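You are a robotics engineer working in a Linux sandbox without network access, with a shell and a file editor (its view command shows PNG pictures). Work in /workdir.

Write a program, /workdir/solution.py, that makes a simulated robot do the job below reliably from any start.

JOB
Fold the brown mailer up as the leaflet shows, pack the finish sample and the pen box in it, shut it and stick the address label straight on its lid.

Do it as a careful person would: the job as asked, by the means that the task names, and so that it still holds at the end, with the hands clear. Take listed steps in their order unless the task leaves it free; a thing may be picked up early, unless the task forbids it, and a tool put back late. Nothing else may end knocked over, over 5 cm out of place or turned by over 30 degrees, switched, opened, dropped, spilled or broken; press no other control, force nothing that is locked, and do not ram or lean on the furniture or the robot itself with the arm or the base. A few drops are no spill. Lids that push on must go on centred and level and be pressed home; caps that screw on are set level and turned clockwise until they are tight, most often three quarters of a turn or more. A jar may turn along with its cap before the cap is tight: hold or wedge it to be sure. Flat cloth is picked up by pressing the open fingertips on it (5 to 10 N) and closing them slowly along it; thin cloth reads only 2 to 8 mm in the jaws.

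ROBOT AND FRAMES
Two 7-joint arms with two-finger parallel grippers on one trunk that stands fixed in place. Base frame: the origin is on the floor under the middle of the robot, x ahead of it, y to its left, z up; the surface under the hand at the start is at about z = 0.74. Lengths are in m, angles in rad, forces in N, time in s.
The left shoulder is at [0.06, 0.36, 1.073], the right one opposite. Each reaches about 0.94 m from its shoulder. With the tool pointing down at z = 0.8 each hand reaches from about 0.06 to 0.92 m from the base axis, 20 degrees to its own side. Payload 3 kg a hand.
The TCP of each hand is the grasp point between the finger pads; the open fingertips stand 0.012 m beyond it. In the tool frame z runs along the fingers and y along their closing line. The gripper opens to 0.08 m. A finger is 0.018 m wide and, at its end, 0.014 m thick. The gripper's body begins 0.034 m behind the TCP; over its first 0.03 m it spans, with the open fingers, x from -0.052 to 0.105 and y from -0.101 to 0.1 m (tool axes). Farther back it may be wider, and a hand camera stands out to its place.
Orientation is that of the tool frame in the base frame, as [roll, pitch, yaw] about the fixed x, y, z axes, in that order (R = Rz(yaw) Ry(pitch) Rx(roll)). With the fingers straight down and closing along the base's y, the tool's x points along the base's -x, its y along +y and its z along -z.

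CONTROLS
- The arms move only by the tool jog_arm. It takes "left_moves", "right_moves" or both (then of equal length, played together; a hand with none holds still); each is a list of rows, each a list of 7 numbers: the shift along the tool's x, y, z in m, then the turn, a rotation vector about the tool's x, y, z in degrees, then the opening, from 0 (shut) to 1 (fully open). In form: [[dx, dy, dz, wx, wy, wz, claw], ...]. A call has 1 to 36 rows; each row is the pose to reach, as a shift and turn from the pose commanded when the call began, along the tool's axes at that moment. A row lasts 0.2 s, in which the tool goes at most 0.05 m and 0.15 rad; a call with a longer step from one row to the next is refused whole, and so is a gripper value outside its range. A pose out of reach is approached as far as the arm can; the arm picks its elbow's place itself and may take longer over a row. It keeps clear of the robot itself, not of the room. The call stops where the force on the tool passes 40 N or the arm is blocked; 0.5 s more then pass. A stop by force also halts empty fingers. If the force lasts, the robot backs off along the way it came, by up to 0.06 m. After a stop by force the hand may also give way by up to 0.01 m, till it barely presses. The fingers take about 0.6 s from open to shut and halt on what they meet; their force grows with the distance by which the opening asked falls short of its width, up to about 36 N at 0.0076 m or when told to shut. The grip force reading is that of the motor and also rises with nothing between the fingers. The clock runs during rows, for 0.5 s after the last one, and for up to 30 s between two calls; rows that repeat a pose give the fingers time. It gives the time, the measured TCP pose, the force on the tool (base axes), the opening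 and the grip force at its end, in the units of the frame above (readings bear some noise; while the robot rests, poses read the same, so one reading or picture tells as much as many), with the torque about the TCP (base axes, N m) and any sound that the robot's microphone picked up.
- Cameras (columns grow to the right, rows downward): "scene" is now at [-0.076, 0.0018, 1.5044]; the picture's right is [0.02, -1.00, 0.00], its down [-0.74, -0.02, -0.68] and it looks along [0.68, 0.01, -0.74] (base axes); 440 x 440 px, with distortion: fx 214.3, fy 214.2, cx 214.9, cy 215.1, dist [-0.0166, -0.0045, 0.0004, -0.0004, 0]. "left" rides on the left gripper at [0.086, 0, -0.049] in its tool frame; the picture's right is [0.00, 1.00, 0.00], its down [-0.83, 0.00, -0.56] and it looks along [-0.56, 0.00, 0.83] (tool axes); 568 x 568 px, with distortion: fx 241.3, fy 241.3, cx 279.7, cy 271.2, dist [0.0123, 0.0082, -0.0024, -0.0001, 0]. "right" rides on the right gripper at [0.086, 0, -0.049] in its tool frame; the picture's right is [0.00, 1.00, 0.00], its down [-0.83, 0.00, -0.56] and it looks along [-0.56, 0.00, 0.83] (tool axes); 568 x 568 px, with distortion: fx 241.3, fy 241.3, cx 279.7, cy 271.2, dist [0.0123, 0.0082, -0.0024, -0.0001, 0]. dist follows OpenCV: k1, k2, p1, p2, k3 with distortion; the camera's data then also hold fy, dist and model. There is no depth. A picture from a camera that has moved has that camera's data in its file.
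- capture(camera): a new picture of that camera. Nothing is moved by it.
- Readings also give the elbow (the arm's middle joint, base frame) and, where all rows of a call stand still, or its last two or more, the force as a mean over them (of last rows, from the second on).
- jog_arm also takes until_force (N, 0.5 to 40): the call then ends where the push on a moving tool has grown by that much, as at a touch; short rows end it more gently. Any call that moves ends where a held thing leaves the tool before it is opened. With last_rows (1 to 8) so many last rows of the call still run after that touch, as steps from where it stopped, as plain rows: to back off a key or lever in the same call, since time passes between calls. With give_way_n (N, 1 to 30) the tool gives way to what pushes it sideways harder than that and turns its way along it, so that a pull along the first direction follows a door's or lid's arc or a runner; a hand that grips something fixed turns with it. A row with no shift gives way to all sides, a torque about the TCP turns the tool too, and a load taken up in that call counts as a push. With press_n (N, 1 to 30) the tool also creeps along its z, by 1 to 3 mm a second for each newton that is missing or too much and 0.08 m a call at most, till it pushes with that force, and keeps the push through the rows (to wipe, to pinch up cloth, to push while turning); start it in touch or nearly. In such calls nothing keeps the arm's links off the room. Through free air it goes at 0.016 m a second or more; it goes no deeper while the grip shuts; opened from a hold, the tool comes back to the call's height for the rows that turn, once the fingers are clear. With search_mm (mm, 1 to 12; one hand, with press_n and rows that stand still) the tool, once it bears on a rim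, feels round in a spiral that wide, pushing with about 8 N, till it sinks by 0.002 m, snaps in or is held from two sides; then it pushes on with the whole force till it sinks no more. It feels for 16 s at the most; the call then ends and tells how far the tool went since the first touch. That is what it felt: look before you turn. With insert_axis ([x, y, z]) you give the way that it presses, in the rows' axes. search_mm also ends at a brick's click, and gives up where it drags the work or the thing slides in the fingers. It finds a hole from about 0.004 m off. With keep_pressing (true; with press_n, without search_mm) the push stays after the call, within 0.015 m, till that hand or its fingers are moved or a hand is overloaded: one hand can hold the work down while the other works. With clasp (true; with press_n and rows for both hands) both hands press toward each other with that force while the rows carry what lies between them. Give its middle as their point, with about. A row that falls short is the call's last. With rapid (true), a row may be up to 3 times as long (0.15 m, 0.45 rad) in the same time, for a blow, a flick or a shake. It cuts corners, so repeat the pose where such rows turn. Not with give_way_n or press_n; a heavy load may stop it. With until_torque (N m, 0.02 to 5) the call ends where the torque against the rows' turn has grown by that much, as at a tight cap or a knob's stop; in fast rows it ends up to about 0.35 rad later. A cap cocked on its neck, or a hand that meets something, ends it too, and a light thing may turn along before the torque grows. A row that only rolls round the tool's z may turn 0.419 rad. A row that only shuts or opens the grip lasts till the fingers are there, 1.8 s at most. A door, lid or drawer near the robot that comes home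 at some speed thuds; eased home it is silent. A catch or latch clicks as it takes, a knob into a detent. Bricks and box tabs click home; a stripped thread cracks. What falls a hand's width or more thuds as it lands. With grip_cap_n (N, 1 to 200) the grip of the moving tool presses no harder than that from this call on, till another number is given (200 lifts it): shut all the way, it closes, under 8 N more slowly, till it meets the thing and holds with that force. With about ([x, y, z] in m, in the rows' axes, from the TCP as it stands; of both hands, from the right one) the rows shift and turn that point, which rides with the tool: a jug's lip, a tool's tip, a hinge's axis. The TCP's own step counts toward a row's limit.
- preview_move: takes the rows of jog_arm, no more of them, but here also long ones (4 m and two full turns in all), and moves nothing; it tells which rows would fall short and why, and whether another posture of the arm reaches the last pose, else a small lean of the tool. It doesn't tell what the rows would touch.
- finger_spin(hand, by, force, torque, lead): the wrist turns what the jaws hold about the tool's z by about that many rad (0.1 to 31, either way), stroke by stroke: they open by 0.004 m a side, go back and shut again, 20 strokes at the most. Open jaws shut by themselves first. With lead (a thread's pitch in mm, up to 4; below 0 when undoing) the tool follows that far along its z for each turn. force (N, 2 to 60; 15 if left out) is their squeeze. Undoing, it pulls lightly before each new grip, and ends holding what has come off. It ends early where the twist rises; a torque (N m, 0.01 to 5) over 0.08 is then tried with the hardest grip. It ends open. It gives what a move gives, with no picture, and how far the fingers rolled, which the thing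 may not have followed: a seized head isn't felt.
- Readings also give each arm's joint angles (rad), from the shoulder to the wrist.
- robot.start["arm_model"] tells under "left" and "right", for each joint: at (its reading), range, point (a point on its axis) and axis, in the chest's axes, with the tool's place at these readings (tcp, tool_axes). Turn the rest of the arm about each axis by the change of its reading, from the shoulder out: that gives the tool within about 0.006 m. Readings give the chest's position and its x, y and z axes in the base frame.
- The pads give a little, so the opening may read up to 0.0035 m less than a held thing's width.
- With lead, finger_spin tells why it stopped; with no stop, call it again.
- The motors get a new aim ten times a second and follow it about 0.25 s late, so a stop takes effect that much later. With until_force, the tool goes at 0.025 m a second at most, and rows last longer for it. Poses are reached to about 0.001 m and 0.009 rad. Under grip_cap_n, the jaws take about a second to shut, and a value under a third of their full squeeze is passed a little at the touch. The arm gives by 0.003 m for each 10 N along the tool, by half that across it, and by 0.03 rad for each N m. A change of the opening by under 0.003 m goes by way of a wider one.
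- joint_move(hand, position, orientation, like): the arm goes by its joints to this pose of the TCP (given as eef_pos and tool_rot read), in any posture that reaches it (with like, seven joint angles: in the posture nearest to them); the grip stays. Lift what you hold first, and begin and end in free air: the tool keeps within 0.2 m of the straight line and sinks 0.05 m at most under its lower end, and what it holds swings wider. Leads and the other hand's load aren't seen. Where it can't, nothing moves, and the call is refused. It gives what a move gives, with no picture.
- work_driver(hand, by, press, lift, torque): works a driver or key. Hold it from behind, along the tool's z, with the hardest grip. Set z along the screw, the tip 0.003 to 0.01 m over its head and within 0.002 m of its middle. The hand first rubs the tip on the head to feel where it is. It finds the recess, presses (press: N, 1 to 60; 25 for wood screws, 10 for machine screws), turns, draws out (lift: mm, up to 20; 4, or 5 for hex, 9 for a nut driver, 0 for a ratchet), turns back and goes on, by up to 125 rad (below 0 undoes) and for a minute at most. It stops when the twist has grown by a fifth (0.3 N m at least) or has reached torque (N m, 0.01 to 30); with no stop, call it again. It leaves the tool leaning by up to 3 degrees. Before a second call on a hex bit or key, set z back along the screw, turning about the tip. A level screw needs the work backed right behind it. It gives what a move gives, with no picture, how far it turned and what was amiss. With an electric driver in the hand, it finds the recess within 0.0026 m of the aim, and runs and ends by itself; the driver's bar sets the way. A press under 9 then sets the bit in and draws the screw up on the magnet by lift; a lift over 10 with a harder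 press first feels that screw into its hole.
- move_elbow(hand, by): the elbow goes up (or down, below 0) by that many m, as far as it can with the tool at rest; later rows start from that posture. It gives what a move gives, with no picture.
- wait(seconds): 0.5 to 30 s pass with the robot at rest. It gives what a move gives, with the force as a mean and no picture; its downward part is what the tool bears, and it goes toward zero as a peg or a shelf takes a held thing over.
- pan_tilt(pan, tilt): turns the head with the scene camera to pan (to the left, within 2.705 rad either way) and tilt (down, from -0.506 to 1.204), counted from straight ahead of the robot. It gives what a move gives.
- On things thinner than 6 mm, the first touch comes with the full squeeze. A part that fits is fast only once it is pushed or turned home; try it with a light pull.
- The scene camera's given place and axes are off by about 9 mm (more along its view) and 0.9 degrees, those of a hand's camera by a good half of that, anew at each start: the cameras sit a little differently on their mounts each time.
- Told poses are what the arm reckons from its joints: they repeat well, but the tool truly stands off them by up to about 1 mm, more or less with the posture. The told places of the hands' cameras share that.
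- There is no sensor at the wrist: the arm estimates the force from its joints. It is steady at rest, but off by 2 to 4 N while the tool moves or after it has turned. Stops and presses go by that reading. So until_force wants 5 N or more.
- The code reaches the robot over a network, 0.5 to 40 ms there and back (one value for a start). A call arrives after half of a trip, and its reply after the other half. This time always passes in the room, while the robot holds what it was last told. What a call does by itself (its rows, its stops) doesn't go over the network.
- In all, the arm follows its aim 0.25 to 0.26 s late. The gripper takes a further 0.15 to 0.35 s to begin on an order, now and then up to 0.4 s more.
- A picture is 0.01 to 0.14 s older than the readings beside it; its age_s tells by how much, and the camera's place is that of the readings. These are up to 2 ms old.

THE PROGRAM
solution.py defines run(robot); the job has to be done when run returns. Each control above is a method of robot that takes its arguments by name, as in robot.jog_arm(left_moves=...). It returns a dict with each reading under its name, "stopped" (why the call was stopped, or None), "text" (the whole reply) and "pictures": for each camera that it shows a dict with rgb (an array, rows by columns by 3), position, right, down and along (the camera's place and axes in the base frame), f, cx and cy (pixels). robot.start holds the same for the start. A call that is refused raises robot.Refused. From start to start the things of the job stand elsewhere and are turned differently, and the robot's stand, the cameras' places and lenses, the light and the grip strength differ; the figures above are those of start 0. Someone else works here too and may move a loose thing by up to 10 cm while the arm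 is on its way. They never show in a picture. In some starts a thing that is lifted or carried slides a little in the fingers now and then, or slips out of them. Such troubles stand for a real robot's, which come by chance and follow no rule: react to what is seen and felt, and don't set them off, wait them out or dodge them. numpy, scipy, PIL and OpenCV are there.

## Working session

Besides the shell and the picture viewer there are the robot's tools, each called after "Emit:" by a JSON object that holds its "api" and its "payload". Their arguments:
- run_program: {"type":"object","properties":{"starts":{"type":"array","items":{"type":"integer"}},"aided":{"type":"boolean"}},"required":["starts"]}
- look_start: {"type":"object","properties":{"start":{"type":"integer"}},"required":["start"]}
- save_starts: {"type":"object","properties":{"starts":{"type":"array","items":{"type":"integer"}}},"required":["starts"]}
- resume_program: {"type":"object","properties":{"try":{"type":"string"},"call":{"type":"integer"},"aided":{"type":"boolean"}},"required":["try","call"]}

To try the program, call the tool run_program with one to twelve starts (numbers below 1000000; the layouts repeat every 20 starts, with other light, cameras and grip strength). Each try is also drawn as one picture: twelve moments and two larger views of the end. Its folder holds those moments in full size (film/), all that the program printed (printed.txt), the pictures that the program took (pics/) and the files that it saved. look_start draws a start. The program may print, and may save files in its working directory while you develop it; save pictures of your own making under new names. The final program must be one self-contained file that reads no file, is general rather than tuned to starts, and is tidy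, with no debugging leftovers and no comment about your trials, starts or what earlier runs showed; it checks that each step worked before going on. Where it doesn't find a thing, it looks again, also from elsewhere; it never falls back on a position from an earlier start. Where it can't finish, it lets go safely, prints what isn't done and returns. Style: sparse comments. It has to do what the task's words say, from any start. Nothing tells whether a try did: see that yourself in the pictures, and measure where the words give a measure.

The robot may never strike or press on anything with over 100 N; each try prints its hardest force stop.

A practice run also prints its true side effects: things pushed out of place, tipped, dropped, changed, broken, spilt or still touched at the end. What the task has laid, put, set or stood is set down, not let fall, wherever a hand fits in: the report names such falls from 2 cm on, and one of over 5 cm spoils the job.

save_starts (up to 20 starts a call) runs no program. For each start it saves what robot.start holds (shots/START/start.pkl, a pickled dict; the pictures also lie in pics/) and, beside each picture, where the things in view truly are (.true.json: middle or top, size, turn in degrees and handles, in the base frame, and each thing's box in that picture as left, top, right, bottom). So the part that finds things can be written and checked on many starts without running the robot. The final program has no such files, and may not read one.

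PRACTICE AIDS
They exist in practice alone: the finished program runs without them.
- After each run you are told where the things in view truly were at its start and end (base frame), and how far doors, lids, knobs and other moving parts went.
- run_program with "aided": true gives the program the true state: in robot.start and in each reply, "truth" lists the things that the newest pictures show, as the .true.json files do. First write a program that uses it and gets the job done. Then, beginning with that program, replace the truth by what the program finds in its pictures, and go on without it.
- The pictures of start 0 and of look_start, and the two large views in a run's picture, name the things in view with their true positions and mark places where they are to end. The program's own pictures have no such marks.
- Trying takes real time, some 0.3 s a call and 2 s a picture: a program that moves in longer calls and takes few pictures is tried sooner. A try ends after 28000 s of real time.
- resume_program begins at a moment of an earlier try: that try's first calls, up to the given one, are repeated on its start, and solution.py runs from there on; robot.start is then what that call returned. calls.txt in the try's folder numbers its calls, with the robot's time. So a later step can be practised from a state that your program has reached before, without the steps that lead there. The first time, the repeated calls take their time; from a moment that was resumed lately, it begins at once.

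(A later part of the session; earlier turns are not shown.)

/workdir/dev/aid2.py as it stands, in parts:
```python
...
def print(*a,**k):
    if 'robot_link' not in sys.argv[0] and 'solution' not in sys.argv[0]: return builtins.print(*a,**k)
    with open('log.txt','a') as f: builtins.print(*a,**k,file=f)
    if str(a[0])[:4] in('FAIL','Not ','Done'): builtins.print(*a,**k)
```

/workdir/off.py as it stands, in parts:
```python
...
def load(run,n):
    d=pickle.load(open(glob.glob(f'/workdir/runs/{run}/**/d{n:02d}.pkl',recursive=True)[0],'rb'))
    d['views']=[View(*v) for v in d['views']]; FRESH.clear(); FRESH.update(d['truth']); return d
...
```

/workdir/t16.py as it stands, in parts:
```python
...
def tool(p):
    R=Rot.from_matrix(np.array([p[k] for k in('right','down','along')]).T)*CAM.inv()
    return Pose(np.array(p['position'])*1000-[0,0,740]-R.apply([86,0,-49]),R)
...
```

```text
truly, parts that move: brown mailer right back ear turns from 90 (shut) to 0 (open) degrees: 0 at the start, -7.6 to 172 on the way, 89.9 at the end; brown mailer right lid wing turns from 90 (shut) to 0 (open) degrees: 0 at the start, -0.2 to 172 on the way, 102.8 at the end; brown mailer right wall top turns from 90 (shut) to 0 (open) degrees: -0 at the start, -0.4 to 98.1 on the way, 89.2 at the end; brown mailer right outer wall turns from 90 (shut) to 0 (open) degrees: -0 at the start, -1.8 to 90.7 on the way, 89.5 at the end; brown mailer right inner wall turns from 90 (shut) to 0 (open) degrees: -0 at the start, -0 to 108.3 on the way, 90.1 at the end; brown mailer left inner wall turns from 90 (shut) to 0 (open) degrees: -0 at the start, -0 to 122.2 on the way, 90 at the end; brown mailer back wall turns from 90 (shut) to 0 (open) degrees: -0 at the start, -4.5 to 96.1 on the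 way, 89.9 at the end; brown mailer lid turns from 90 (shut) to 0 (open) degrees: -0 at the start, -2.9 to 92.7 on the way, 92.7 at the end
Done: the mailer is folded, packed, shut and labelled.

start 7063: the program ran to its end; ended at 662 s after 407 calls; force stops 1, the hardest at 40 N; side effects: none; picture: runs/121_start7063/film.png
truly, at the start (base frame, m): brown mailer middle [0.578, 0.047, 0.741], turned 73.0 degrees; finish sample middle [0.655, 0.292, 0.748], turned -96.0 degrees; brown mailer inside top [0.574, 0.048, 0.743], turned 73.0 degrees; pen box middle [0.418, 0.286, 0.748], turned -141.0 degrees; address label middle [0.437, -0.309, 0.815], turned -84.0 degrees; label feeder middle [0.48, -0.305, 0.777], turned -84.0 degrees; brown mailer left inner wall middle [0.526, -0.123, 0.741], turned to -0.0 degrees (shut 90.0, open 0.0); brown mailer left front ear middle [0.624, -0.074, 0.741], turned to -0.0 degrees (shut 90.0, open 0.0); brown mailer right inner wall middle [0.63, 0.217, 0.741], turned to -0.0 degrees (shut 90.0, open 0.0); brown mailer left wall top middle [0.536, -0.092, 0.741], turned to -0.0 degrees (shut 90.0, open 0.0); brown mailer right wall top middle [0.62, 0.187, 0.741], turned to -0.0 degrees (shut 90.0, open 0.0); brown mailer left outer wall middle [0.545, -0.061, 0.741], turned to -0.0 degrees (shut 90.0, open 0.0); brown mailer right back ear middle [0.532, 0.168, 0.741], turned to 0.0 degrees (shut 90.0, open 0.0); brown mailer right outer wall middle [0.611, 0.155, 0.741], turned to -0.0 degrees (shut 90.0, open 0.0); brown mailer right lid wing middle [0.451, 0.183, 0.741], turned to 0.0 degrees (shut 90.0, open 0.0); brown mailer front wall middle [0.655, 0.024, 0.741], turned to 0.0 degrees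 (shut 90.0, open 0.0)
truly, at the end (base frame, m): brown mailer middle [0.489, 0.11, 0.741], turned -88.0 degrees; address label middle [0.494, 0.089, 0.8], turned -88.0 degrees; label feeder middle [0.48, -0.305, 0.777], turned -84.0 degrees; brown mailer left wall top middle [0.486, 0.19, 0.801], turned to 88.2 degrees (shut 90.0, open 0.0); brown mailer left outer wall middle [0.486, 0.193, 0.771], turned to 89.5 degrees (shut 90.0, open 0.0); brown mailer left lid wing middle [0.49, 0.177, 0.777], turned to 103.2 degrees (shut 90.0, open 0.0); brown mailer left inner wall middle [0.487, 0.186, 0.772], turned to 91.1 degrees (shut 90.0, open 0.0); brown mailer left front ear middle [0.454, 0.189, 0.772], turned to 89.5 degrees (shut 90.0, open 0.0); brown mailer lid middle [0.491, 0.11, 0.798], turned to 93.1 degrees (shut 90.0, open 0.0); brown mailer back wall middle [0.541, 0.112, 0.771], turned to 89.6 degrees (shut 90.0, open 0.0); brown mailer tuck flap middle [0.441, 0.108, 0.77], turned to 86.1 degrees (shut 90.0, open 0.0); brown mailer front wall middle [0.435, 0.108, 0.77], turned to 83.5 degrees (shut 90.0, open 0.0); brown mailer right wall top middle [0.492, 0.03, 0.801], turned to 89.6 degrees (shut 90.0, open 0.0); brown mailer right lid wing middle [0.495, 0.04, 0.777], turned to 94.7 degrees (shut 90.0, open 0.0); brown mailer right inner wall middle [0.492, 0.034, 0.772], turned to 89.7 degrees (shut 90.0, open 0.0); brown mailer right outer wall middle [0.492, 0.026, 0.771], turned to 89.5 degrees (shut 90.0, open 0.0)
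truly, parts that move: brown mailer left inner wall turns from 90 (shut) to 0 (open) degrees: -0 at the start, -0 to 122.1 on the way, 91.1 at the end; brown mailer left front ear turns from 90 (shut) to 0 (open) degrees: -0 at the start, -0.1 to 172 on the way, 89.5 at the end; brown mailer right inner wall turns from 90 (shut) to 0 (open) degrees: -0 at the start, -0 to 108.8 on the way, 89.7 at the end; brown mailer left wall top turns from 90 (shut) to 0 (open) degrees: -0 at the start, -0.4 to 89.3 on the way, 88.2 at the end; brown mailer right wall top turns from 90 (shut) to 0 (open) degrees: -0 at the start, -0.2 to 98.2 on the way, 89.6 at the end; brown mailer left outer wall turns from 90 (shut) to 0 (open) degrees: -0 at the start, -0.1 to 90.6 on the way, 89.5 at the end; brown mailer right back ear turns from 90 (shut) to 0 (open) degrees: 0 at the start, -7.9 to 172 on the way, 89.9 at the end; brown mailer right outer wall turns from 90 (shut) to 0 (open) degrees: -0 at the start, -2.9 to 90.7 on the way, 89.5 at the end
Done: the mailer is folded, packed, shut and labelled.

start 7085: the program ran to its end; ended at 617 s after 376 calls; force stops 0; side effects: none; picture: runs/121_start7085/film.png
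truly, at the start (base frame, m): brown mailer middle [0.467, 0.004, 0.741], turned -131.0 degrees; finish sample middle [0.711, 0.247, 0.748], turned -138.0 degrees; brown mailer inside top [0.47, 0.002, 0.743], turned -131.0 degrees; pen box middle [0.493, 0.294, 0.748], turned 133.0 degrees; address label middle [0.371, -0.357, 0.815], turned -89.0 degrees; brown mailer tuck flap middle [0.645, -0.151, 0.741], turned to -0.0 degrees (shut 90.0, open 0.0); brown mailer right lid wing middle [0.527, -0.172, 0.741], turned to 0.0 degrees (shut 90.0, open 0.0); leaflet middle [0.8, -0.098, 0.873], turned -91.0 degrees; brown mailer lid middle [0.588, -0.101, 0.741], turned to -0.0 degrees (shut 90.0, open 0.0); brown mailer right back ear middle [0.46, -0.125, 0.741], turned to 0.0 degrees (shut 90.0, open 0.0); brown mailer back wall middle [0.529, -0.049, 0.741], turned to -0.0 degrees (shut 90.0, open 0.0); brown mailer left lid wing middle [0.65, -0.03, 0.741], turned to 0.0 degrees (shut 90.0, open 0.0); brown mailer left front ear middle [0.475, 0.134, 0.741], turned to -0.0 degrees (shut 90.0, open 0.0); brown mailer left inner wall middle [0.584, 0.139, 0.741], turned to -0.0 degrees (shut 90.0, open 0.0); brown mailer left wall top middle [0.563, 0.115, 0.741], turned to -0.0 degrees (shut 90.0, open 0.0); label feeder middle [0.414, -0.356, 0.777], turned -89.0 degrees
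truly, at the end (base frame, m): brown mailer middle [0.461, 0.098, 0.741], turned -88.0 degrees; address label middle [0.465, 0.078, 0.8], turned -90.0 degrees; label feeder middle [0.414, -0.356, 0.777], turned -89.0 degrees; brown mailer left wall top middle [0.459, 0.178, 0.801], turned to 89.7 degrees (shut 90.0, open 0.0); brown mailer left outer wall middle [0.459, 0.181, 0.771], turned to 89.5 degrees (shut 90.0, open 0.0); brown mailer left lid wing middle [0.462, 0.165, 0.777], turned to 103.2 degrees (shut 90.0, open 0.0); brown mailer left inner wall middle [0.459, 0.174, 0.772], turned to 89.6 degrees (shut 90.0, open 0.0); brown mailer left front ear middle [0.427, 0.177, 0.772], turned to 89.4 degrees (shut 90.0, open 0.0); brown mailer lid middle [0.463, 0.098, 0.798], turned to 93.1 degrees (shut 90.0, open 0.0); brown mailer back wall middle [0.513, 0.099, 0.771], turned to 89.5 degrees (shut 90.0, open 0.0); leaflet middle [0.8, -0.098, 0.873], turned -91.0 degrees; sealed lacquer tin middle [0.855, -0.53, 0.778], turned -62.0 degrees; brown mailer tuck flap middle [0.413, 0.096, 0.77], turned to 86.1 degrees (shut 90.0, open 0.0); brown mailer front wall middle [0.407, 0.096, 0.77], turned to 83.6 degrees (shut 90.0, open 0.0); painted swatch middle [0.865, 0.52, 0.749], turned -109.0 degrees; brown mailer right wall top middle [0.463, 0.018, 0.801], turned to 89.9 degrees (shut 90.0, open 0.0)
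truly, parts that move: brown mailer tuck flap turns from 90 (shut) to 0 (open) degrees: -0 at the start, -29.7 to 115.6 on the way, 86.1 at the end; brown mailer right lid wing turns from 90 (shut) to 0 (open) degrees: 0 at the start, -0.2 to 172 on the way, 95.6 at the end; brown mailer lid turns from 90 (shut) to 0 (open) degrees: -0 at the start, -2.1 to 93.1 on the way, 93.1 at the end; brown mailer right back ear turns from 90 (shut) to 0 (open) degrees: 0 at the start, -7.3 to 172 on the way, 89.8 at the end; brown mailer back wall turns from 90 (shut) to 0 (open) degrees: -0 at the start, -4.3 to 96 on the way, 89.5 at the end; brown mailer left lid wing turns from 90 (shut) to 0 (open) degrees: 0 at the start, 0 to 172 on the way, 103.2 at the end; brown mailer left front ear turns from 90 (shut) to 0 (open) degrees: -0 at the start, -0 to 172 on the way, 89.4 at the end; brown mailer left inner wall turns from 90 (shut) to 0 (open) degrees: -0 at the start, -0 to 122.3 on the way, 89.6 at the end
Done: the mailer is folded, packed, shut and labelled.

start 7106: the program ran to its end; ended at 599 s after 363 calls; force stops 0; side effects: none; picture: runs/121_start7106/film.png
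truly, at the start (base frame, m): brown mailer middle [0.382, -0.158, 0.741], turned -93.0 degrees; finish sample middle [0.531, 0.253, 0.748], turned -62.0 degrees; brown mailer inside top [0.386, -0.158, 0.743], turned -93.0 degrees; pen box middle [0.521, 0.059, 0.748], turned -102.0 degrees; address label middle [0.568, -0.471, 0.815], turned -55.0 degrees; brown mailer right back ear middle [0.457, -0.264, 0.741], turned to 0.0 degrees (shut 90.0, open 0.0); brown mailer right lid wing middle [0.539, -0.259, 0.741], turned to 0.0 degrees (shut 90.0, open 0.0); brown mailer right wall top middle [0.376, -0.304, 0.741], turned to -0.0 degrees (shut 90.0, open 0.0); label feeder middle [0.604, -0.446, 0.777], turned -55.0 degrees; brown mailer right inner wall middle [0.374, -0.336, 0.741], turned to -0.0 degrees (shut 90.0, open 0.0); brown mailer right outer wall middle [0.377, -0.271, 0.741], turned to -0.0 degrees (shut 90.0, open 0.0); brown mailer back wall middle [0.464, -0.162, 0.741], turned to -0.0 degrees (shut 90.0, open 0.0); brown mailer lid middle [0.543, -0.165, 0.741], turned to -0.0 degrees (shut 90.0, open 0.0); brown mailer left inner wall middle [0.39, 0.02, 0.741], turned to -0.0 degrees (shut 90.0, open 0.0); brown mailer left wall top middle [0.389, -0.012, 0.741], turned to -0.0 degrees (shut 90.0, open 0.0); brown mailer left outer wall middle [0.388, -0.045, 0.741], turned to -0.0 degrees (shut 90.0, open 0.0)
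truly, at the end (base frame, m): brown mailer middle [0.46, 0.094, 0.741], turned -87.0 degrees; address label middle [0.464, 0.074, 0.8], turned -87.0 degrees; label feeder middle [0.604, -0.446, 0.777], turned -55.0 degrees; brown mailer left wall top middle [0.455, 0.174, 0.801], turned to 89.4 degrees (shut 90.0, open 0.0); brown mailer left outer wall middle [0.455, 0.177, 0.771], turned to 89.5 degrees (shut 90.0, open 0.0); brown mailer left inner wall middle [0.455, 0.17, 0.772], turned to 89.9 degrees (shut 90.0, open 0.0); brown mailer left lid wing middle [0.458, 0.161, 0.777], turned to 103.2 degrees (shut 90.0, open 0.0); brown mailer left front ear middle [0.423, 0.172, 0.772], turned to 89.5 degrees (shut 90.0, open 0.0); brown mailer lid middle [0.461, 0.094, 0.798], turned to 92.4 degrees (shut 90.0, open 0.0); brown mailer back wall middle [0.511, 0.097, 0.771], turned to 90.2 degrees (shut 90.0, open 0.0); painted swatch middle [0.865, 0.37, 0.749], turned -109.0 degrees; leaflet middle [0.778, -0.068, 0.873], turned -88.0 degrees; brown mailer tuck flap middle [0.411, 0.091, 0.77], turned to 86.8 degrees (shut 90.0, open 0.0); brown mailer front wall middle [0.405, 0.091, 0.77], turned to 83.7 degrees (shut 90.0, open 0.0); brown mailer right wall top middle [0.464, 0.014, 0.8], turned to 90.6 degrees (shut 90.0, open 0.0); brown mailer right lid wing middle [0.466, 0.024, 0.777], turned to 96.2 degrees (shut 90.0, open 0.0)
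truly, parts that move: brown mailer right back ear turns from 90 (shut) to 0 (open) degrees: 0 at the start, -8.2 to 172 on the way, 89.5 at the end; brown mailer right lid wing turns from 90 (shut) to 0 (open) degrees: 0 at the start, -0.2 to 172 on the way, 96.2 at the end; brown mailer right wall top turns from 90 (shut) to 0 (open) degrees: -0 at the start, -0.4 to 91.8 on the way, 90.6 at the end; brown mailer right inner wall turns from 90 (shut) to 0 (open) degrees: -0 at the start, -0 to 110.2 on the way, 88.7 at the end; brown mailer right outer wall turns from 90 (shut) to 0 (open) degrees: -0 at the start, -2.6 to 90.7 on the way, 89.5 at the end; brown mailer back wall turns from 90 (shut) to 0 (open) degrees: -0 at the start, -3.5 to 96.2 on the way, 90.2 at the end; brown mailer lid turns from 90 (shut) to 0 (open) degrees: -0 at the start, -2.1 to 92.5 on the way, 92.4 at the end; brown mailer left inner wall turns from 90 (shut) to 0 (open) degrees: -0 at the start, -0 to 121.8 on the way, 89.9 at the end
Done: the mailer is folded, packed, shut and labelled.

start 7128: the program ran to its end; ended at 616 s after 381 calls; force stops 0; side effects: none; picture: runs/121_start7128/film.png
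truly, at the start (base frame, m): brown mailer middle [0.437, 0.114, 0.741], turned -88.0 degrees; finish sample middle [0.316, 0.323, 0.748], turned -167.0 degrees; brown mailer inside top [0.441, 0.114, 0.743], turned -88.0 degrees; pen box middle [0.512, 0.422, 0.748], turned 5.0 degrees; address label middle [0.455, -0.362, 0.815], turned -57.0 degrees; brown mailer right wall top middle [0.441, -0.032, 0.741], turned to -0.0 degrees (shut 90.0, open 0.0); brown mailer right inner wall middle [0.442, -0.064, 0.741], turned to -0.0 degrees (shut 90.0, open 0.0); brown mailer right outer wall middle [0.44, 0.001, 0.741], turned to -0.0 degrees (shut 90.0, open 0.0); brown mailer right back ear middle [0.52, 0.014, 0.741], turned to 0.0 degrees (shut 90.0, open 0.0); brown mailer left inner wall middle [0.431, 0.292, 0.741], turned to -0.0 degrees (shut 90.0, open 0.0); brown mailer left wall top middle [0.432, 0.26, 0.741], turned to -0.0 degrees (shut 90.0, open 0.0); brown mailer right front ear middle [0.361, 0.009, 0.741], turned to -0.0 degrees (shut 90.0, open 0.0); brown mailer right lid wing middle [0.6, 0.025, 0.741], turned to 0.0 degrees (shut 90.0, open 0.0); brown mailer left outer wall middle [0.433, 0.227, 0.741], turned to -0.0 degrees (shut 90.0, open 0.0); brown mailer back wall middle [0.518, 0.116, 0.741], turned to -0.0 degrees (shut 90.0, open 0.0); brown mailer left back ear middle [0.513, 0.219, 0.741], turned to 0.0 degrees (shut 90.0, open 0.0)
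truly, at the end (base frame, m): brown mailer middle [0.459, 0.124, 0.741], turned -91.0 degrees; address label middle [0.46, 0.106, 0.8], turned -91.0 degrees; label feeder middle [0.491, -0.338, 0.777], turned -57.0 degrees; brown mailer left wall top middle [0.46, 0.204, 0.801], turned to 89.1 degrees (shut 90.0, open 0.0); brown mailer left outer wall middle [0.46, 0.208, 0.771], turned to 89.5 degrees (shut 90.0, open 0.0); brown mailer left lid wing middle [0.463, 0.191, 0.777], turned to 103.2 degrees (shut 90.0, open 0.0); brown mailer left inner wall middle [0.46, 0.2, 0.772], turned to 90.2 degrees (shut 90.0, open 0.0); brown mailer left front ear middle [0.428, 0.205, 0.772], turned to 89.4 degrees (shut 90.0, open 0.0); brown mailer lid middle [0.461, 0.124, 0.798], turned to 93.6 degrees (shut 90.0, open 0.0); brown mailer back wall middle [0.511, 0.123, 0.771], turned to 89.1 degrees (shut 90.0, open 0.0); brown mailer tuck flap middle [0.411, 0.125, 0.77], turned to 85.6 degrees (shut 90.0, open 0.0); brown mailer front wall middle [0.404, 0.125, 0.77], turned to 83.6 degrees (shut 90.0, open 0.0); sealed lacquer tin middle [0.855, -0.53, 0.778], turned -62.0 degrees; brown mailer right wall top middle [0.458, 0.044, 0.801], turned to 90.1 degrees (shut 90.0, open 0.0); leaflet middle [0.79, -0.057, 0.873], turned -98.0 degrees; brown mailer right lid wing middle [0.461, 0.053, 0.777], turned to 94.0 degrees (shut 90.0, open 0.0)
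truly, parts that move: brown mailer right wall top turns from 90 (shut) to 0 (open) degrees: -0 at the start, -0.4 to 98.2 on the way, 90.1 at the end; brown mailer right inner wall turns from 90 (shut) to 0 (open) degrees: -0 at the start, -0 to 109.7 on the way, 89.2 at the end; brown mailer right outer wall turns from 90 (shut) to 0 (open) degrees: -0 at the start, -2.4 to 90.7 on the way, 89.5 at the end; brown mailer right back ear turns from 90 (shut) to 0 (open) degrees: 0 at the start, -7.7 to 172 on the way, 89.4 at the end; brown mailer left inner wall turns from 90 (shut) to 0 (open) degrees: -0 at the start, -0 to 122 on the way, 90.2 at the end; brown mailer left wall top turns from 90 (shut) to 0 (open) degrees: -0 at the start, -0.2 to 90.6 on the way, 89.1 at the end; brown mailer right front ear turns from 90 (shut) to 0 (open) degrees: -0 at the start, -0.1 to 172 on the way, 89.6 at the end; brown mailer right lid wing turns from 90 (shut) to 0 (open) degrees: 0 at the start, -0.3 to 172 on the way, 94 at the end
Done: the mailer is folded, packed, shut and labelled.

start 7150: the program ran to its end; ended at 629 s after 382 calls; force stops 0; side effects: none; picture: runs/121_start7150/film.png
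truly, at the start (base frame, m): brown mailer middle [0.44, -0.015, 0.741], turned -151.0 degrees; finish sample middle [0.388, 0.272, 0.748], turned 35.0 degrees; brown mailer inside top [0.442, -0.019, 0.743], turned -151.0 degrees; pen box middle [0.57, 0.246, 0.748], turned 92.0 degrees; address label middle [0.471, -0.465, 0.815], turned -63.0 degrees; brown mailer lid middle [0.518, -0.155, 0.741], turned to -0.0 degrees (shut 90.0, open 0.0); brown mailer tuck flap middle [0.554, -0.222, 0.741], turned to -0.0 degrees (shut 90.0, open 0.0); brown mailer right lid wing middle [0.436, -0.201, 0.741], turned to 0.0 degrees (shut 90.0, open 0.0); brown mailer back wall middle [0.479, -0.086, 0.741], turned to -0.0 degrees (shut 90.0, open 0.0); brown mailer left lid wing middle [0.6, -0.11, 0.741], turned to 0.0 degrees (shut 90.0, open 0.0); brown mailer left front ear middle [0.491, 0.104, 0.741], turned to -0.0 degrees (shut 90.0, open 0.0); brown mailer left inner wall middle [0.595, 0.071, 0.741], turned to -0.0 degrees (shut 90.0, open 0.0); brown mailer right back ear middle [0.389, -0.134, 0.741], turned to 0.0 degrees (shut 90.0, open 0.0); painted swatch middle [0.865, 0.42, 0.749], turned -109.0 degrees; brown mailer left back ear middle [0.568, -0.035, 0.741], turned to 0.0 degrees (shut 90.0, open 0.0); brown mailer left wall top middle [0.567, 0.056, 0.741], turned to -0.0 degrees (shut 90.0, open 0.0)
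truly, at the end (base frame, m): brown mailer middle [0.459, 0.104, 0.741], turned -86.0 degrees; address label middle [0.462, 0.085, 0.8], turned -87.0 degrees; label feeder middle [0.509, -0.445, 0.777], turned -63.0 degrees; brown mailer left wall top middle [0.453, 0.184, 0.801], turned to 88.7 degrees (shut 90.0, open 0.0); brown mailer left outer wall middle [0.453, 0.187, 0.771], turned to 89.5 degrees (shut 90.0, open 0.0); brown mailer left lid wing middle [0.456, 0.171, 0.777], turned to 103.2 degrees (shut 90.0, open 0.0); brown mailer left inner wall middle [0.453, 0.18, 0.772], turned to 90.6 degrees (shut 90.0, open 0.0); brown mailer left front ear middle [0.421, 0.182, 0.772], turned to 89.4 degrees (shut 90.0, open 0.0); brown mailer lid middle [0.46, 0.104, 0.798], turned to 92.3 degrees (shut 90.0, open 0.0); brown mailer back wall middle [0.51, 0.108, 0.771], turned to 90.3 degrees (shut 90.0, open 0.0); leaflet middle [0.808, -0.1, 0.873], turned -90.0 degrees; painted swatch middle [0.865, 0.42, 0.749], turned -109.0 degrees; brown mailer tuck flap middle [0.41, 0.101, 0.77], turned to 87.0 degrees (shut 90.0, open 0.0); brown mailer front wall middle [0.404, 0.1, 0.77], turned to 83.6 degrees (shut 90.0, open 0.0); brown mailer right wall top middle [0.464, 0.024, 0.801], turned to 90.1 degrees (shut 90.0, open 0.0); brown mailer right lid wing middle [0.466, 0.034, 0.777], turned to 95.1 degrees (shut 90.0, open 0.0)
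truly, parts that move: brown mailer lid turns from 90 (shut) to 0 (open) degrees: -0 at the start, -1.6 to 92.3 on the way, 92.3 at the end; brown mailer tuck flap turns from 90 (shut) to 0 (open) degrees: -0 at the start, -30.4 to 115.7 on the way, 87 at the end; brown mailer right lid wing turns from 90 (shut) to 0 (open) degrees: 0 at the start, -0.4 to 172 on the way, 95.1 at the end; brown mailer back wall turns from 90 (shut) to 0 (open) degrees: -0 at the start, -2.8 to 96 on the way, 90.3 at the end; brown mailer left lid wing turns from 90 (shut) to 0 (open) degrees: 0 at the start, -0.1 to 172 on the way, 103.2 at the end; brown mailer left front ear turns from 90 (shut) to 0 (open) degrees: -0 at the start, -0.1 to 172 on the way, 89.4 at the end; brown mailer left inner wall turns from 90 (shut) to 0 (open) degrees: -0 at the start, -0 to 122.2 on the way, 90.6 at the end; brown mailer right back ear turns from 90 (shut) to 0 (open) degrees: 0 at the start, -8.2 to 172 on the way, 89.6 at the end
Done: the mailer is folded, packed, shut and labelled.

start 7171: the program ran to its end; ended at 688 s after 420 calls; force stops 0; side effects: none; picture: runs/121_start7171/film.png
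truly, at the start (base frame, m): brown mailer middle [0.557, 0.035, 0.741], turned 114.0 degrees; finish sample middle [0.468, 0.354, 0.748], turned -18.0 degrees; brown mailer inside top [0.553, 0.034, 0.743], turned 114.0 degrees; pen box middle [0.67, 0.307, 0.748], turned 99.0 degrees; address label middle [0.379, -0.281, 0.815], turned -82.0 degrees; brown mailer left lid wing middle [0.448, -0.115, 0.741], turned to 0.0 degrees (shut 90.0, open 0.0); brown mailer left back ear middle [0.526, -0.091, 0.741], turned to 0.0 degrees (shut 90.0, open 0.0); brown mailer back wall middle [0.483, 0.002, 0.741], turned to -0.0 degrees (shut 90.0, open 0.0); brown mailer lid middle [0.41, -0.03, 0.741], turned to -0.0 degrees (shut 90.0, open 0.0); brown mailer left outer wall middle [0.603, -0.068, 0.741], turned to -0.0 degrees (shut 90.0, open 0.0); brown mailer tuck flap middle [0.341, -0.061, 0.741], turned to -0.0 degrees (shut 90.0, open 0.0); brown mailer left wall top middle [0.616, -0.098, 0.741], turned to -0.0 degrees (shut 90.0, open 0.0); label feeder middle [0.422, -0.276, 0.777], turned -82.0 degrees; brown mailer left inner wall middle [0.629, -0.127, 0.741], turned to -0.0 degrees (shut 90.0, open 0.0); brown mailer right inner wall middle [0.485, 0.198, 0.741], turned to -0.0 degrees (shut 90.0, open 0.0); brown mailer right lid wing middle [0.372, 0.055, 0.741], turned to 0.0 degrees (shut 90.0, open 0.0)
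truly, at the end (base frame, m): brown mailer middle [0.499, 0.093, 0.741], turned -86.0 degrees; address label middle [0.504, 0.074, 0.8], turned -86.0 degrees; brown mailer left wall top middle [0.494, 0.173, 0.801], turned to 89.3 degrees (shut 90.0, open 0.0); label feeder middle [0.422, -0.276, 0.777], turned -82.0 degrees; brown mailer left outer wall middle [0.493, 0.176, 0.771], turned to 89.5 degrees (shut 90.0, open 0.0); brown mailer left inner wall middle [0.494, 0.169, 0.772], turned to 90.0 degrees (shut 90.0, open 0.0); brown mailer left lid wing middle [0.498, 0.16, 0.777], turned to 103.2 degrees (shut 90.0, open 0.0); brown mailer left front ear middle [0.461, 0.17, 0.772], turned to 89.4 degrees (shut 90.0, open 0.0); brown mailer lid middle [0.502, 0.093, 0.798], turned to 93.6 degrees (shut 90.0, open 0.0); brown mailer back wall middle [0.551, 0.097, 0.771], turned to 89.0 degrees (shut 90.0, open 0.0); brown mailer tuck flap middle [0.452, 0.089, 0.77], turned to 85.5 degrees (shut 90.0, open 0.0); brown mailer front wall middle [0.445, 0.089, 0.77], turned to 83.5 degrees (shut 90.0, open 0.0); brown mailer right wall top middle [0.505, 0.013, 0.801], turned to 89.8 degrees (shut 90.0, open 0.0); brown mailer right lid wing middle [0.508, 0.023, 0.777], turned to 93.6 degrees (shut 90.0, open 0.0); leaflet middle [0.858, -0.082, 0.873], turned -87.0 degrees; brown mailer right inner wall middle [0.505, 0.017, 0.772], turned to 89.5 degrees (shut 90.0, open 0.0)
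truly, parts that move: brown mailer left lid wing turns from 90 (shut) to 0 (open) degrees: 0 at the start, 0 to 172 on the way, 103.2 at the end; brown mailer left back ear turns from 90 (shut) to 0 (open) degrees: 0 at the start, -1.1 to 172 on the way, 89.5 at the end; brown mailer back wall turns from 90 (shut) to 0 (open) degrees: -0 at the start, -3 to 95.9 on the way, 89 at the end; brown mailer lid turns from 90 (shut) to 0 (open) degrees: -0 at the start, -2 to 93.6 on the way, 93.6 at the end; brown mailer left outer wall turns from 90 (shut) to 0 (open) degrees: -0 at the start, -0.3 to 90.6 on the way, 89.5 at the end; brown mailer tuck flap turns from 90 (shut) to 0 (open) degrees: -0 at the start, -30.4 to 112.8 on the way, 85.5 at the end; brown mailer left wall top turns from 90 (shut) to 0 (open) degrees: -0 at the start, -0.2 to 90.6 on the way, 89.3 at the end; brown mailer left inner wall turns from 90 (shut) to 0 (open) degrees: -0 at the start, -0 to 121.5 on the way, 90 at the end
Done: the mailer is folded, packed, shut and labelled.

start 7194: the program ran to its end; ended at 596 s after 368 calls; force stops 0; side effects: none; picture: runs/121_start7194/film.png
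truly, at the start (base frame, m): brown mailer middle [0.419, 0.04, 0.741], turned -69.0 degrees; finish sample middle [0.464, 0.452, 0.748], turned 156.0 degrees; brown mailer inside top [0.423, 0.041, 0.743], turned -69.0 degrees; pen box middle [0.58, 0.296, 0.748], turned 154.0 degrees; address label middle [0.475, -0.264, 0.815], turned -70.0 degrees; brown mailer right outer wall middle [0.459, -0.066, 0.741], turned to -0.0 degrees (shut 90.0, open 0.0); brown mailer right wall top middle [0.47, -0.097, 0.741], turned to -0.0 degrees (shut 90.0, open 0.0); brown mailer right back ear middle [0.53, -0.028, 0.741], turned to 0.0 degrees (shut 90.0, open 0.0); brown mailer right inner wall middle [0.482, -0.127, 0.741], turned to -0.0 degrees (shut 90.0, open 0.0); brown mailer right front ear middle [0.381, -0.084, 0.741], turned to -0.0 degrees (shut 90.0, open 0.0); brown mailer back wall middle [0.495, 0.068, 0.741], turned to -0.0 degrees (shut 90.0, open 0.0); brown mailer right lid wing middle [0.602, 0.009, 0.741], turned to 0.0 degrees (shut 90.0, open 0.0); label feeder middle [0.515, -0.249, 0.777], turned -70.0 degrees; brown mailer front wall middle [0.344, 0.011, 0.741], turned to 0.0 degrees (shut 90.0, open 0.0); brown mailer lid middle [0.569, 0.096, 0.741], turned to -0.0 degrees (shut 90.0, open 0.0); brown mailer left inner wall middle [0.357, 0.206, 0.741], turned to -0.0 degrees (shut 90.0, open 0.0)
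truly, at the end (base frame, m): brown mailer middle [0.489, 0.109, 0.741], turned -86.0 degrees; address label middle [0.493, 0.091, 0.8], turned -87.0 degrees; label feeder middle [0.515, -0.249, 0.777], turned -70.0 degrees; brown mailer left wall top middle [0.483, 0.189, 0.801], turned to 89.4 degrees (shut 90.0, open 0.0); brown mailer left outer wall middle [0.483, 0.193, 0.771], turned to 89.5 degrees (shut 90.0, open 0.0); brown mailer left lid wing middle [0.487, 0.176, 0.777], turned to 103.2 degrees (shut 90.0, open 0.0); brown mailer left inner wall middle [0.484, 0.185, 0.772], turned to 89.9 degrees (shut 90.0, open 0.0); brown mailer left front ear middle [0.451, 0.187, 0.772], turned to 89.4 degrees (shut 90.0, open 0.0); brown mailer lid middle [0.49, 0.109, 0.798], turned to 92.4 degrees (shut 90.0, open 0.0); brown mailer back wall middle [0.54, 0.113, 0.771], turned to 90.2 degrees (shut 90.0, open 0.0); brown mailer tuck flap middle [0.441, 0.106, 0.77], turned to 86.8 degrees (shut 90.0, open 0.0); brown mailer front wall middle [0.434, 0.105, 0.77], turned to 83.6 degrees (shut 90.0, open 0.0); brown mailer right wall top middle [0.494, 0.029, 0.801], turned to 89.6 degrees (shut 90.0, open 0.0); brown mailer right lid wing middle [0.496, 0.04, 0.777], turned to 96.1 degrees (shut 90.0, open 0.0); sealed lacquer tin middle [0.905, -0.48, 0.778], turned -62.0 degrees; brown mailer right inner wall middle [0.494, 0.033, 0.772], turned to 89.7 degrees (shut 90.0, open 0.0)
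truly, parts that move: brown mailer right outer wall turns from 90 (shut) to 0 (open) degrees: -0 at the start, -2.9 to 90.8 on the way, 89.5 at the end; brown mailer right wall top turns from 90 (shut) to 0 (open) degrees: -0 at the start, -0 to 98.3 on the way, 89.6 at the end; brown mailer right back ear turns from 90 (shut) to 0 (open) degrees: 0 at the start, -8.3 to 172 on the way, 89.4 at the end; brown mailer right inner wall turns from 90 (shut) to 0 (open) degrees: -0 at the start, -0 to 108.9 on the way, 89.7 at the end; brown mailer right front ear turns from 90 (shut) to 0 (open) degrees: -0 at the start, -0.2 to 172 on the way, 89.8 at the end; brown mailer back wall turns from 90 (shut) to 0 (open) degrees: -0 at the start, -4.3 to 96.3 on the way, 90.2 at the end; brown mailer right lid wing turns from 90 (shut) to 0 (open) degrees: 0 at the start, -0.9 to 172 on the way, 96.1 at the end; brown mailer front wall turns from 90 (shut) to 0 (open) degrees: 0 at the start, 0 to 120.6 on the way, 83.6 at the end
Done: the mailer is folded, packed, shut and labelled.

start 7217: the program ran to its end; ended at 586 s after 364 calls; force stops 0; side effects: none; picture: runs/121_start7217/film.png
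truly, at the start (base frame, m): brown mailer middle [0.432, -0.068, 0.741], turned -110.0 degrees; finish sample middle [0.648, 0.194, 0.748], turned -149.0 degrees; brown mailer inside top [0.436, -0.069, 0.743], turned -110.0 degrees; pen box middle [0.446, 0.313, 0.748], turned -149.0 degrees; address label middle [0.457, -0.386, 0.815], turned -75.0 degrees; brown mailer left inner wall middle [0.494, 0.099, 0.741], turned to -0.0 degrees (shut 90.0, open 0.0); label feeder middle [0.499, -0.375, 0.777], turned -75.0 degrees; brown mailer left wall top middle [0.483, 0.069, 0.741], turned to -0.0 degrees (shut 90.0, open 0.0); brown mailer left outer wall middle [0.472, 0.038, 0.741], turned to -0.0 degrees (shut 90.0, open 0.0); brown mailer right lid wing middle [0.55, -0.211, 0.741], turned to 0.0 degrees (shut 90.0, open 0.0); brown mailer left front ear middle [0.393, 0.056, 0.741], turned to -0.0 degrees (shut 90.0, open 0.0); brown mailer tuck flap middle [0.653, -0.15, 0.741], turned to -0.0 degrees (shut 90.0, open 0.0); brown mailer left back ear middle [0.543, 0.001, 0.741], turned to 0.0 degrees (shut 90.0, open 0.0); brown mailer lid middle [0.583, -0.124, 0.741], turned to -0.0 degrees (shut 90.0, open 0.0); brown mailer right back ear middle [0.471, -0.191, 0.741], turned to 0.0 degrees (shut 90.0, open 0.0); brown mailer left lid wing middle [0.615, -0.036, 0.741], turned to 0.0 degrees (shut 90.0, open 0.0)
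truly, at the end (base frame, m): brown mailer middle [0.484, 0.089, 0.741], turned -87.0 degrees; address label middle [0.487, 0.069, 0.8], turned -87.0 degrees; label feeder middle [0.499, -0.375, 0.777], turned -75.0 degrees; brown mailer left wall top middle [0.48, 0.169, 0.801], turned to 88.7 degrees (shut 90.0, open 0.0); brown mailer left outer wall middle [0.48, 0.172, 0.771], turned to 89.5 degrees (shut 90.0, open 0.0); brown mailer left inner wall middle [0.481, 0.165, 0.772], turned to 90.6 degrees (shut 90.0, open 0.0); brown mailer left lid wing middle [0.484, 0.156, 0.777], turned to 103.2 degrees (shut 90.0, open 0.0); brown mailer left front ear middle [0.448, 0.167, 0.772], turned to 89.5 degrees (shut 90.0, open 0.0); brown mailer lid middle [0.486, 0.089, 0.798], turned to 92.8 degrees (shut 90.0, open 0.0); brown mailer back wall middle [0.536, 0.091, 0.771], turned to 89.8 degrees (shut 90.0, open 0.0); brown mailer tuck flap middle [0.436, 0.086, 0.77], turned to 86.4 degrees (shut 90.0, open 0.0); brown mailer front wall middle [0.43, 0.086, 0.77], turned to 83.6 degrees (shut 90.0, open 0.0); brown mailer right wall top middle [0.488, 0.009, 0.801], turned to 90.2 degrees (shut 90.0, open 0.0); brown mailer right lid wing middle [0.49, 0.019, 0.777], turned to 94.3 degrees (shut 90.0, open 0.0); painted swatch middle [0.915, 0.47, 0.749], turned -109.0 degrees; leaflet middle [0.855, -0.063, 0.873], turned -91.0 degrees
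truly, parts that move: brown mailer left inner wall turns from 90 (shut) to 0 (open) degrees: -0 at the start, -0 to 122.8 on the way, 90.6 at the end; brown mailer left wall top turns from 90 (shut) to 0 (open) degrees: -0 at the start, -0.3 to 89.8 on the way, 88.7 at the end; brown mailer left outer wall turns from 90 (shut) to 0 (open) degrees: -0 at the start, -0.4 to 90.6 on the way, 89.5 at the end; brown mailer right lid wing turns from 90 (shut) to 0 (open) degrees: 0 at the start, 0 to 172 on the way, 94.3 at the end; brown mailer left front ear turns from 90 (shut) to 0 (open) degrees: -0 at the start, -0 to 172 on the way, 89.5 at the end; brown mailer tuck flap turns from 90 (shut) to 0 (open) degrees: -0 at the start, -30.7 to 115.7 on the way, 86.4 at the end; brown mailer left back ear turns from 90 (shut) to 0 (open) degrees: 0 at the start, -1 to 172 on the way, 89.5 at the end; brown mailer lid turns from 90 (shut) to 0 (open) degrees: -0 at the start, -1.1 to 92.8 on the way, 92.8 at the end
Done: the mailer is folded, packed, shut and labelled.

start 7239: the program ran to its end; ended at 645 s after 399 calls; force stops 1, the hardest at 40 N; side effects: none; picture: runs/121_start7239/film.png
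truly, at the start (base frame, m): brown mailer middle [0.569, -0.123, 0.741], turned 18.0 degrees; finish sample middle [0.577, 0.19, 0.748], turned -26.0 degrees; brown mailer inside top [0.568, -0.119, 0.743], turned 18.0 degrees; pen box middle [0.731, 0.111, 0.748], turned -107.0 degrees; address label middle [0.599, -0.408, 0.815], turned -67.0 degrees; brown mailer tuck flap middle [0.495, 0.101, 0.741], turned to -0.0 degrees (shut 90.0, open 0.0); brown mailer lid middle [0.519, 0.029, 0.741], turned to -0.0 degrees (shut 90.0, open 0.0); brown mailer right lid wing middle [0.607, 0.059, 0.741], turned to 0.0 degrees (shut 90.0, open 0.0); brown mailer left lid wing middle [0.43, 0.0, 0.741], turned to 0.0 degrees (shut 90.0, open 0.0); brown mailer back wall middle [0.543, -0.046, 0.741], turned to -0.0 degrees (shut 90.0, open 0.0); brown mailer right back ear middle [0.641, -0.015, 0.741], turned to 0.0 degrees (shut 90.0, open 0.0); brown mailer left back ear middle [0.447, -0.08, 0.741], turned to 0.0 degrees (shut 90.0, open 0.0); label feeder middle [0.639, -0.391, 0.777], turned -67.0 degrees; brown mailer right outer wall middle [0.676, -0.088, 0.741], turned to -0.0 degrees (shut 90.0, open 0.0); brown mailer left front ear middle [0.497, -0.231, 0.741], turned to -0.0 degrees (shut 90.0, open 0.0); brown mailer right wall top middle [0.707, -0.077, 0.741], turned to -0.0 degrees (shut 90.0, open 0.0)
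truly, at the end (base frame, m): brown mailer middle [0.494, 0.116, 0.741], turned -88.0 degrees; address label middle [0.493, 0.095, 0.8], turned -91.0 degrees; label feeder middle [0.639, -0.391, 0.777], turned -67.0 degrees; brown mailer left wall top middle [0.491, 0.196, 0.801], turned to 89.8 degrees (shut 90.0, open 0.0); brown mailer left outer wall middle [0.491, 0.199, 0.771], turned to 89.5 degrees (shut 90.0, open 0.0); brown mailer left lid wing middle [0.494, 0.183, 0.777], turned to 103.2 degrees (shut 90.0, open 0.0); brown mailer left inner wall middle [0.491, 0.192, 0.772], turned to 89.5 degrees (shut 90.0, open 0.0); brown mailer left front ear middle [0.459, 0.195, 0.772], turned to 89.4 degrees (shut 90.0, open 0.0); brown mailer lid middle [0.495, 0.116, 0.798], turned to 92.2 degrees (shut 90.0, open 0.0); brown mailer back wall middle [0.545, 0.117, 0.771], turned to 90.5 degrees (shut 90.0, open 0.0); brown mailer tuck flap middle [0.445, 0.114, 0.77], turned to 87.1 degrees (shut 90.0, open 0.0); brown mailer front wall middle [0.439, 0.114, 0.77], turned to 83.7 degrees (shut 90.0, open 0.0); brown mailer right wall top middle [0.497, 0.036, 0.801], turned to 90.3 degrees (shut 90.0, open 0.0); brown mailer right lid wing middle [0.498, 0.045, 0.777], turned to 94.4 degrees (shut 90.0, open 0.0); brown mailer right inner wall middle [0.497, 0.039, 0.772], turned to 89.0 degrees (shut 90.0, open 0.0); brown mailer right outer wall middle [0.497, 0.032, 0.771], turned to 89.5 degrees (shut 90.0, open 0.0)
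truly, parts that move: brown mailer tuck flap turns from 90 (shut) to 0 (open) degrees: -0 at the start, -30.3 to 115.7 on the way, 87.1 at the end; brown mailer lid turns from 90 (shut) to 0 (open) degrees: -0 at the start, -2.2 to 92.2 on the way, 92.2 at the end; brown mailer right lid wing turns from 90 (shut) to 0 (open) degrees: 0 at the start, -0.6 to 172 on the way, 94.4 at the end; brown mailer left lid wing turns from 90 (shut) to 0 (open) degrees: 0 at the start, 0 to 172 on the way, 103.2 at the end; brown mailer back wall turns from 90 (shut) to 0 (open) degrees: -0 at the start, -3.5 to 96.1 on the way, 90.5 at the end; brown mailer right back ear turns from 90 (shut) to 0 (open) degrees: 0 at the start, -7.4 to 172 on the way, 89.8 at the end; brown mailer left back ear turns from 90 (shut) to 0 (open) degrees: 0 at the start, -1 to 172 on the way, 89.5 at the end; brown mailer right outer wall turns from 90 (shut) to 0 (open) degrees: -0 at the start, -1.3 to 90.7 on the way, 89.5 at the end
Done: the mailer is folded, packed, shut and labelled.
```

```bash
cd /workdir && cp solution.py old/solution_121.py && python - <<'E'
from t16 import *
from PIL import ImageDraw
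W=Image.new('RGB',(6*250,4*250))
for k,d in enumerate(sorted(glob.glob('runs/121_*'))):
    fs=sorted(glob.glob(d+'/pics/*.png'))[3:]
    T=[tool(json.load(open(f[:-3]+'json'))) if 'scene' not in f else None for f in fs]
    i=[i for i,t in enumerate(T[:-1]) if t and T[i+1] and abs(t.p[2]-180)<3 and abs(T[i+1].p[2]-180)<3 and i>30][0]
    a=Image.open(fs[i+1]).rotate(180).crop((130,180,330,380)).resize((250,250),Image.LANCZOS)
    b=Image.open([f for f in fs if 'left' in f][-1]).rotate(180).crop((130,130,450,450)).resize((250,250),Image.LANCZOS)
    ImageDraw.Draw(a).text((4,238),d[-4:],fill=(255,0,0))
    W.paste(a,(k%3*500,k//3*250)); W.paste(b,(k%3*500+250,k//3*250))
W.save('pics/a.png')
E
cmp solution.py runs/121_start7000/solution.py && echo same; grep -n "open(\|truth\|dbg\|pickle" solution.py | head; grep -c "print(" solution.py
```

```text
same
2
```

View /workdir/pics/a.png

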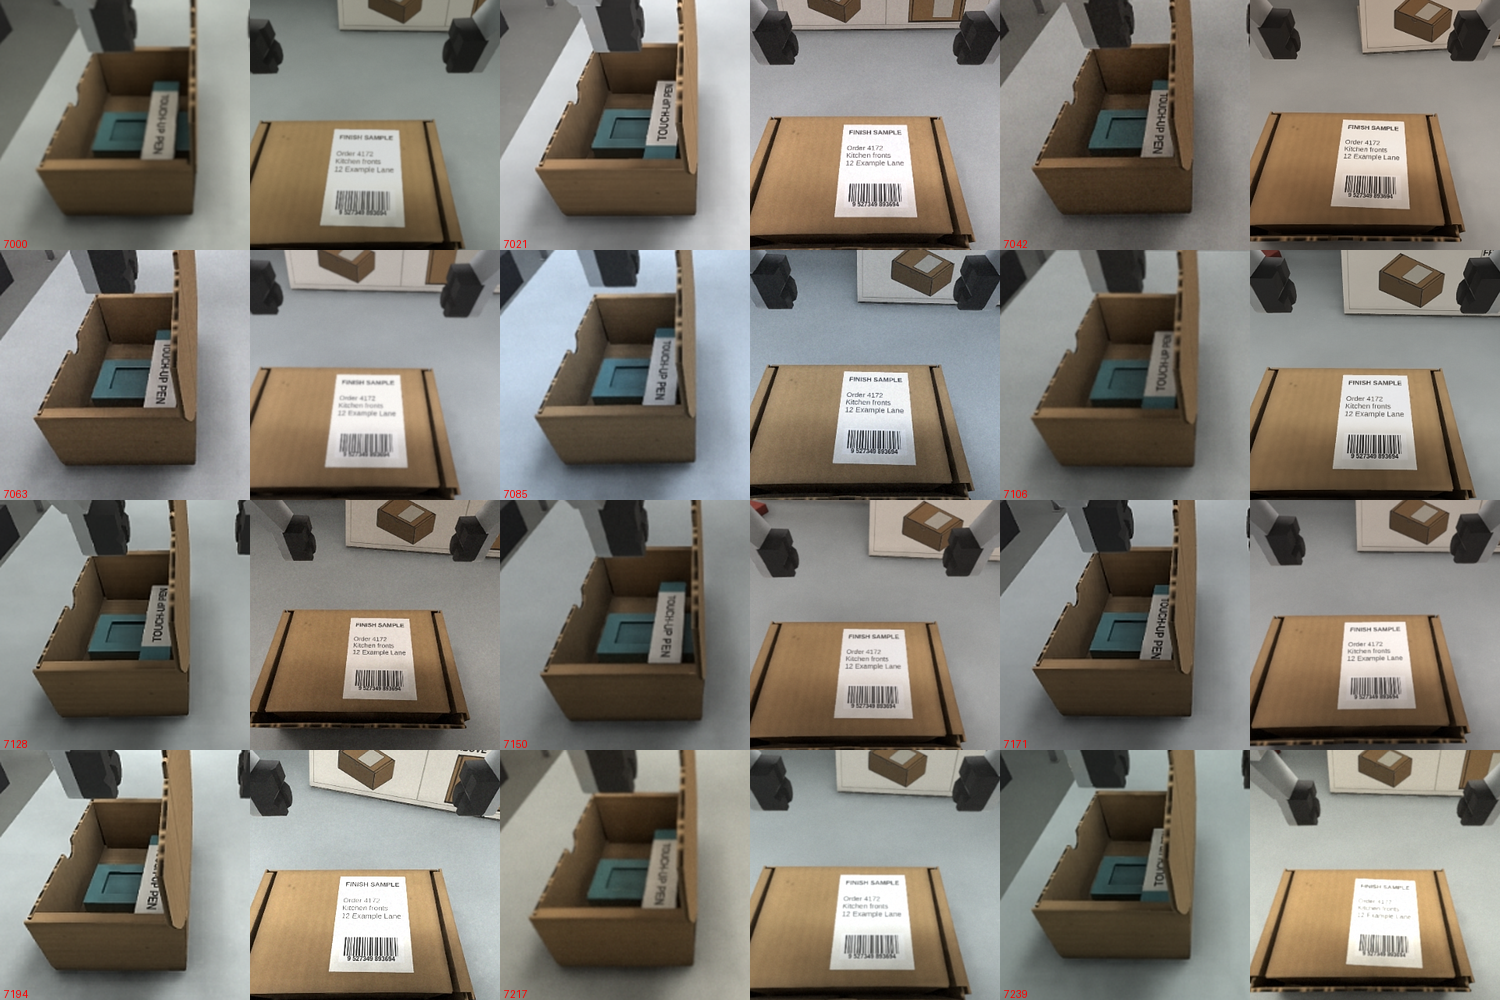

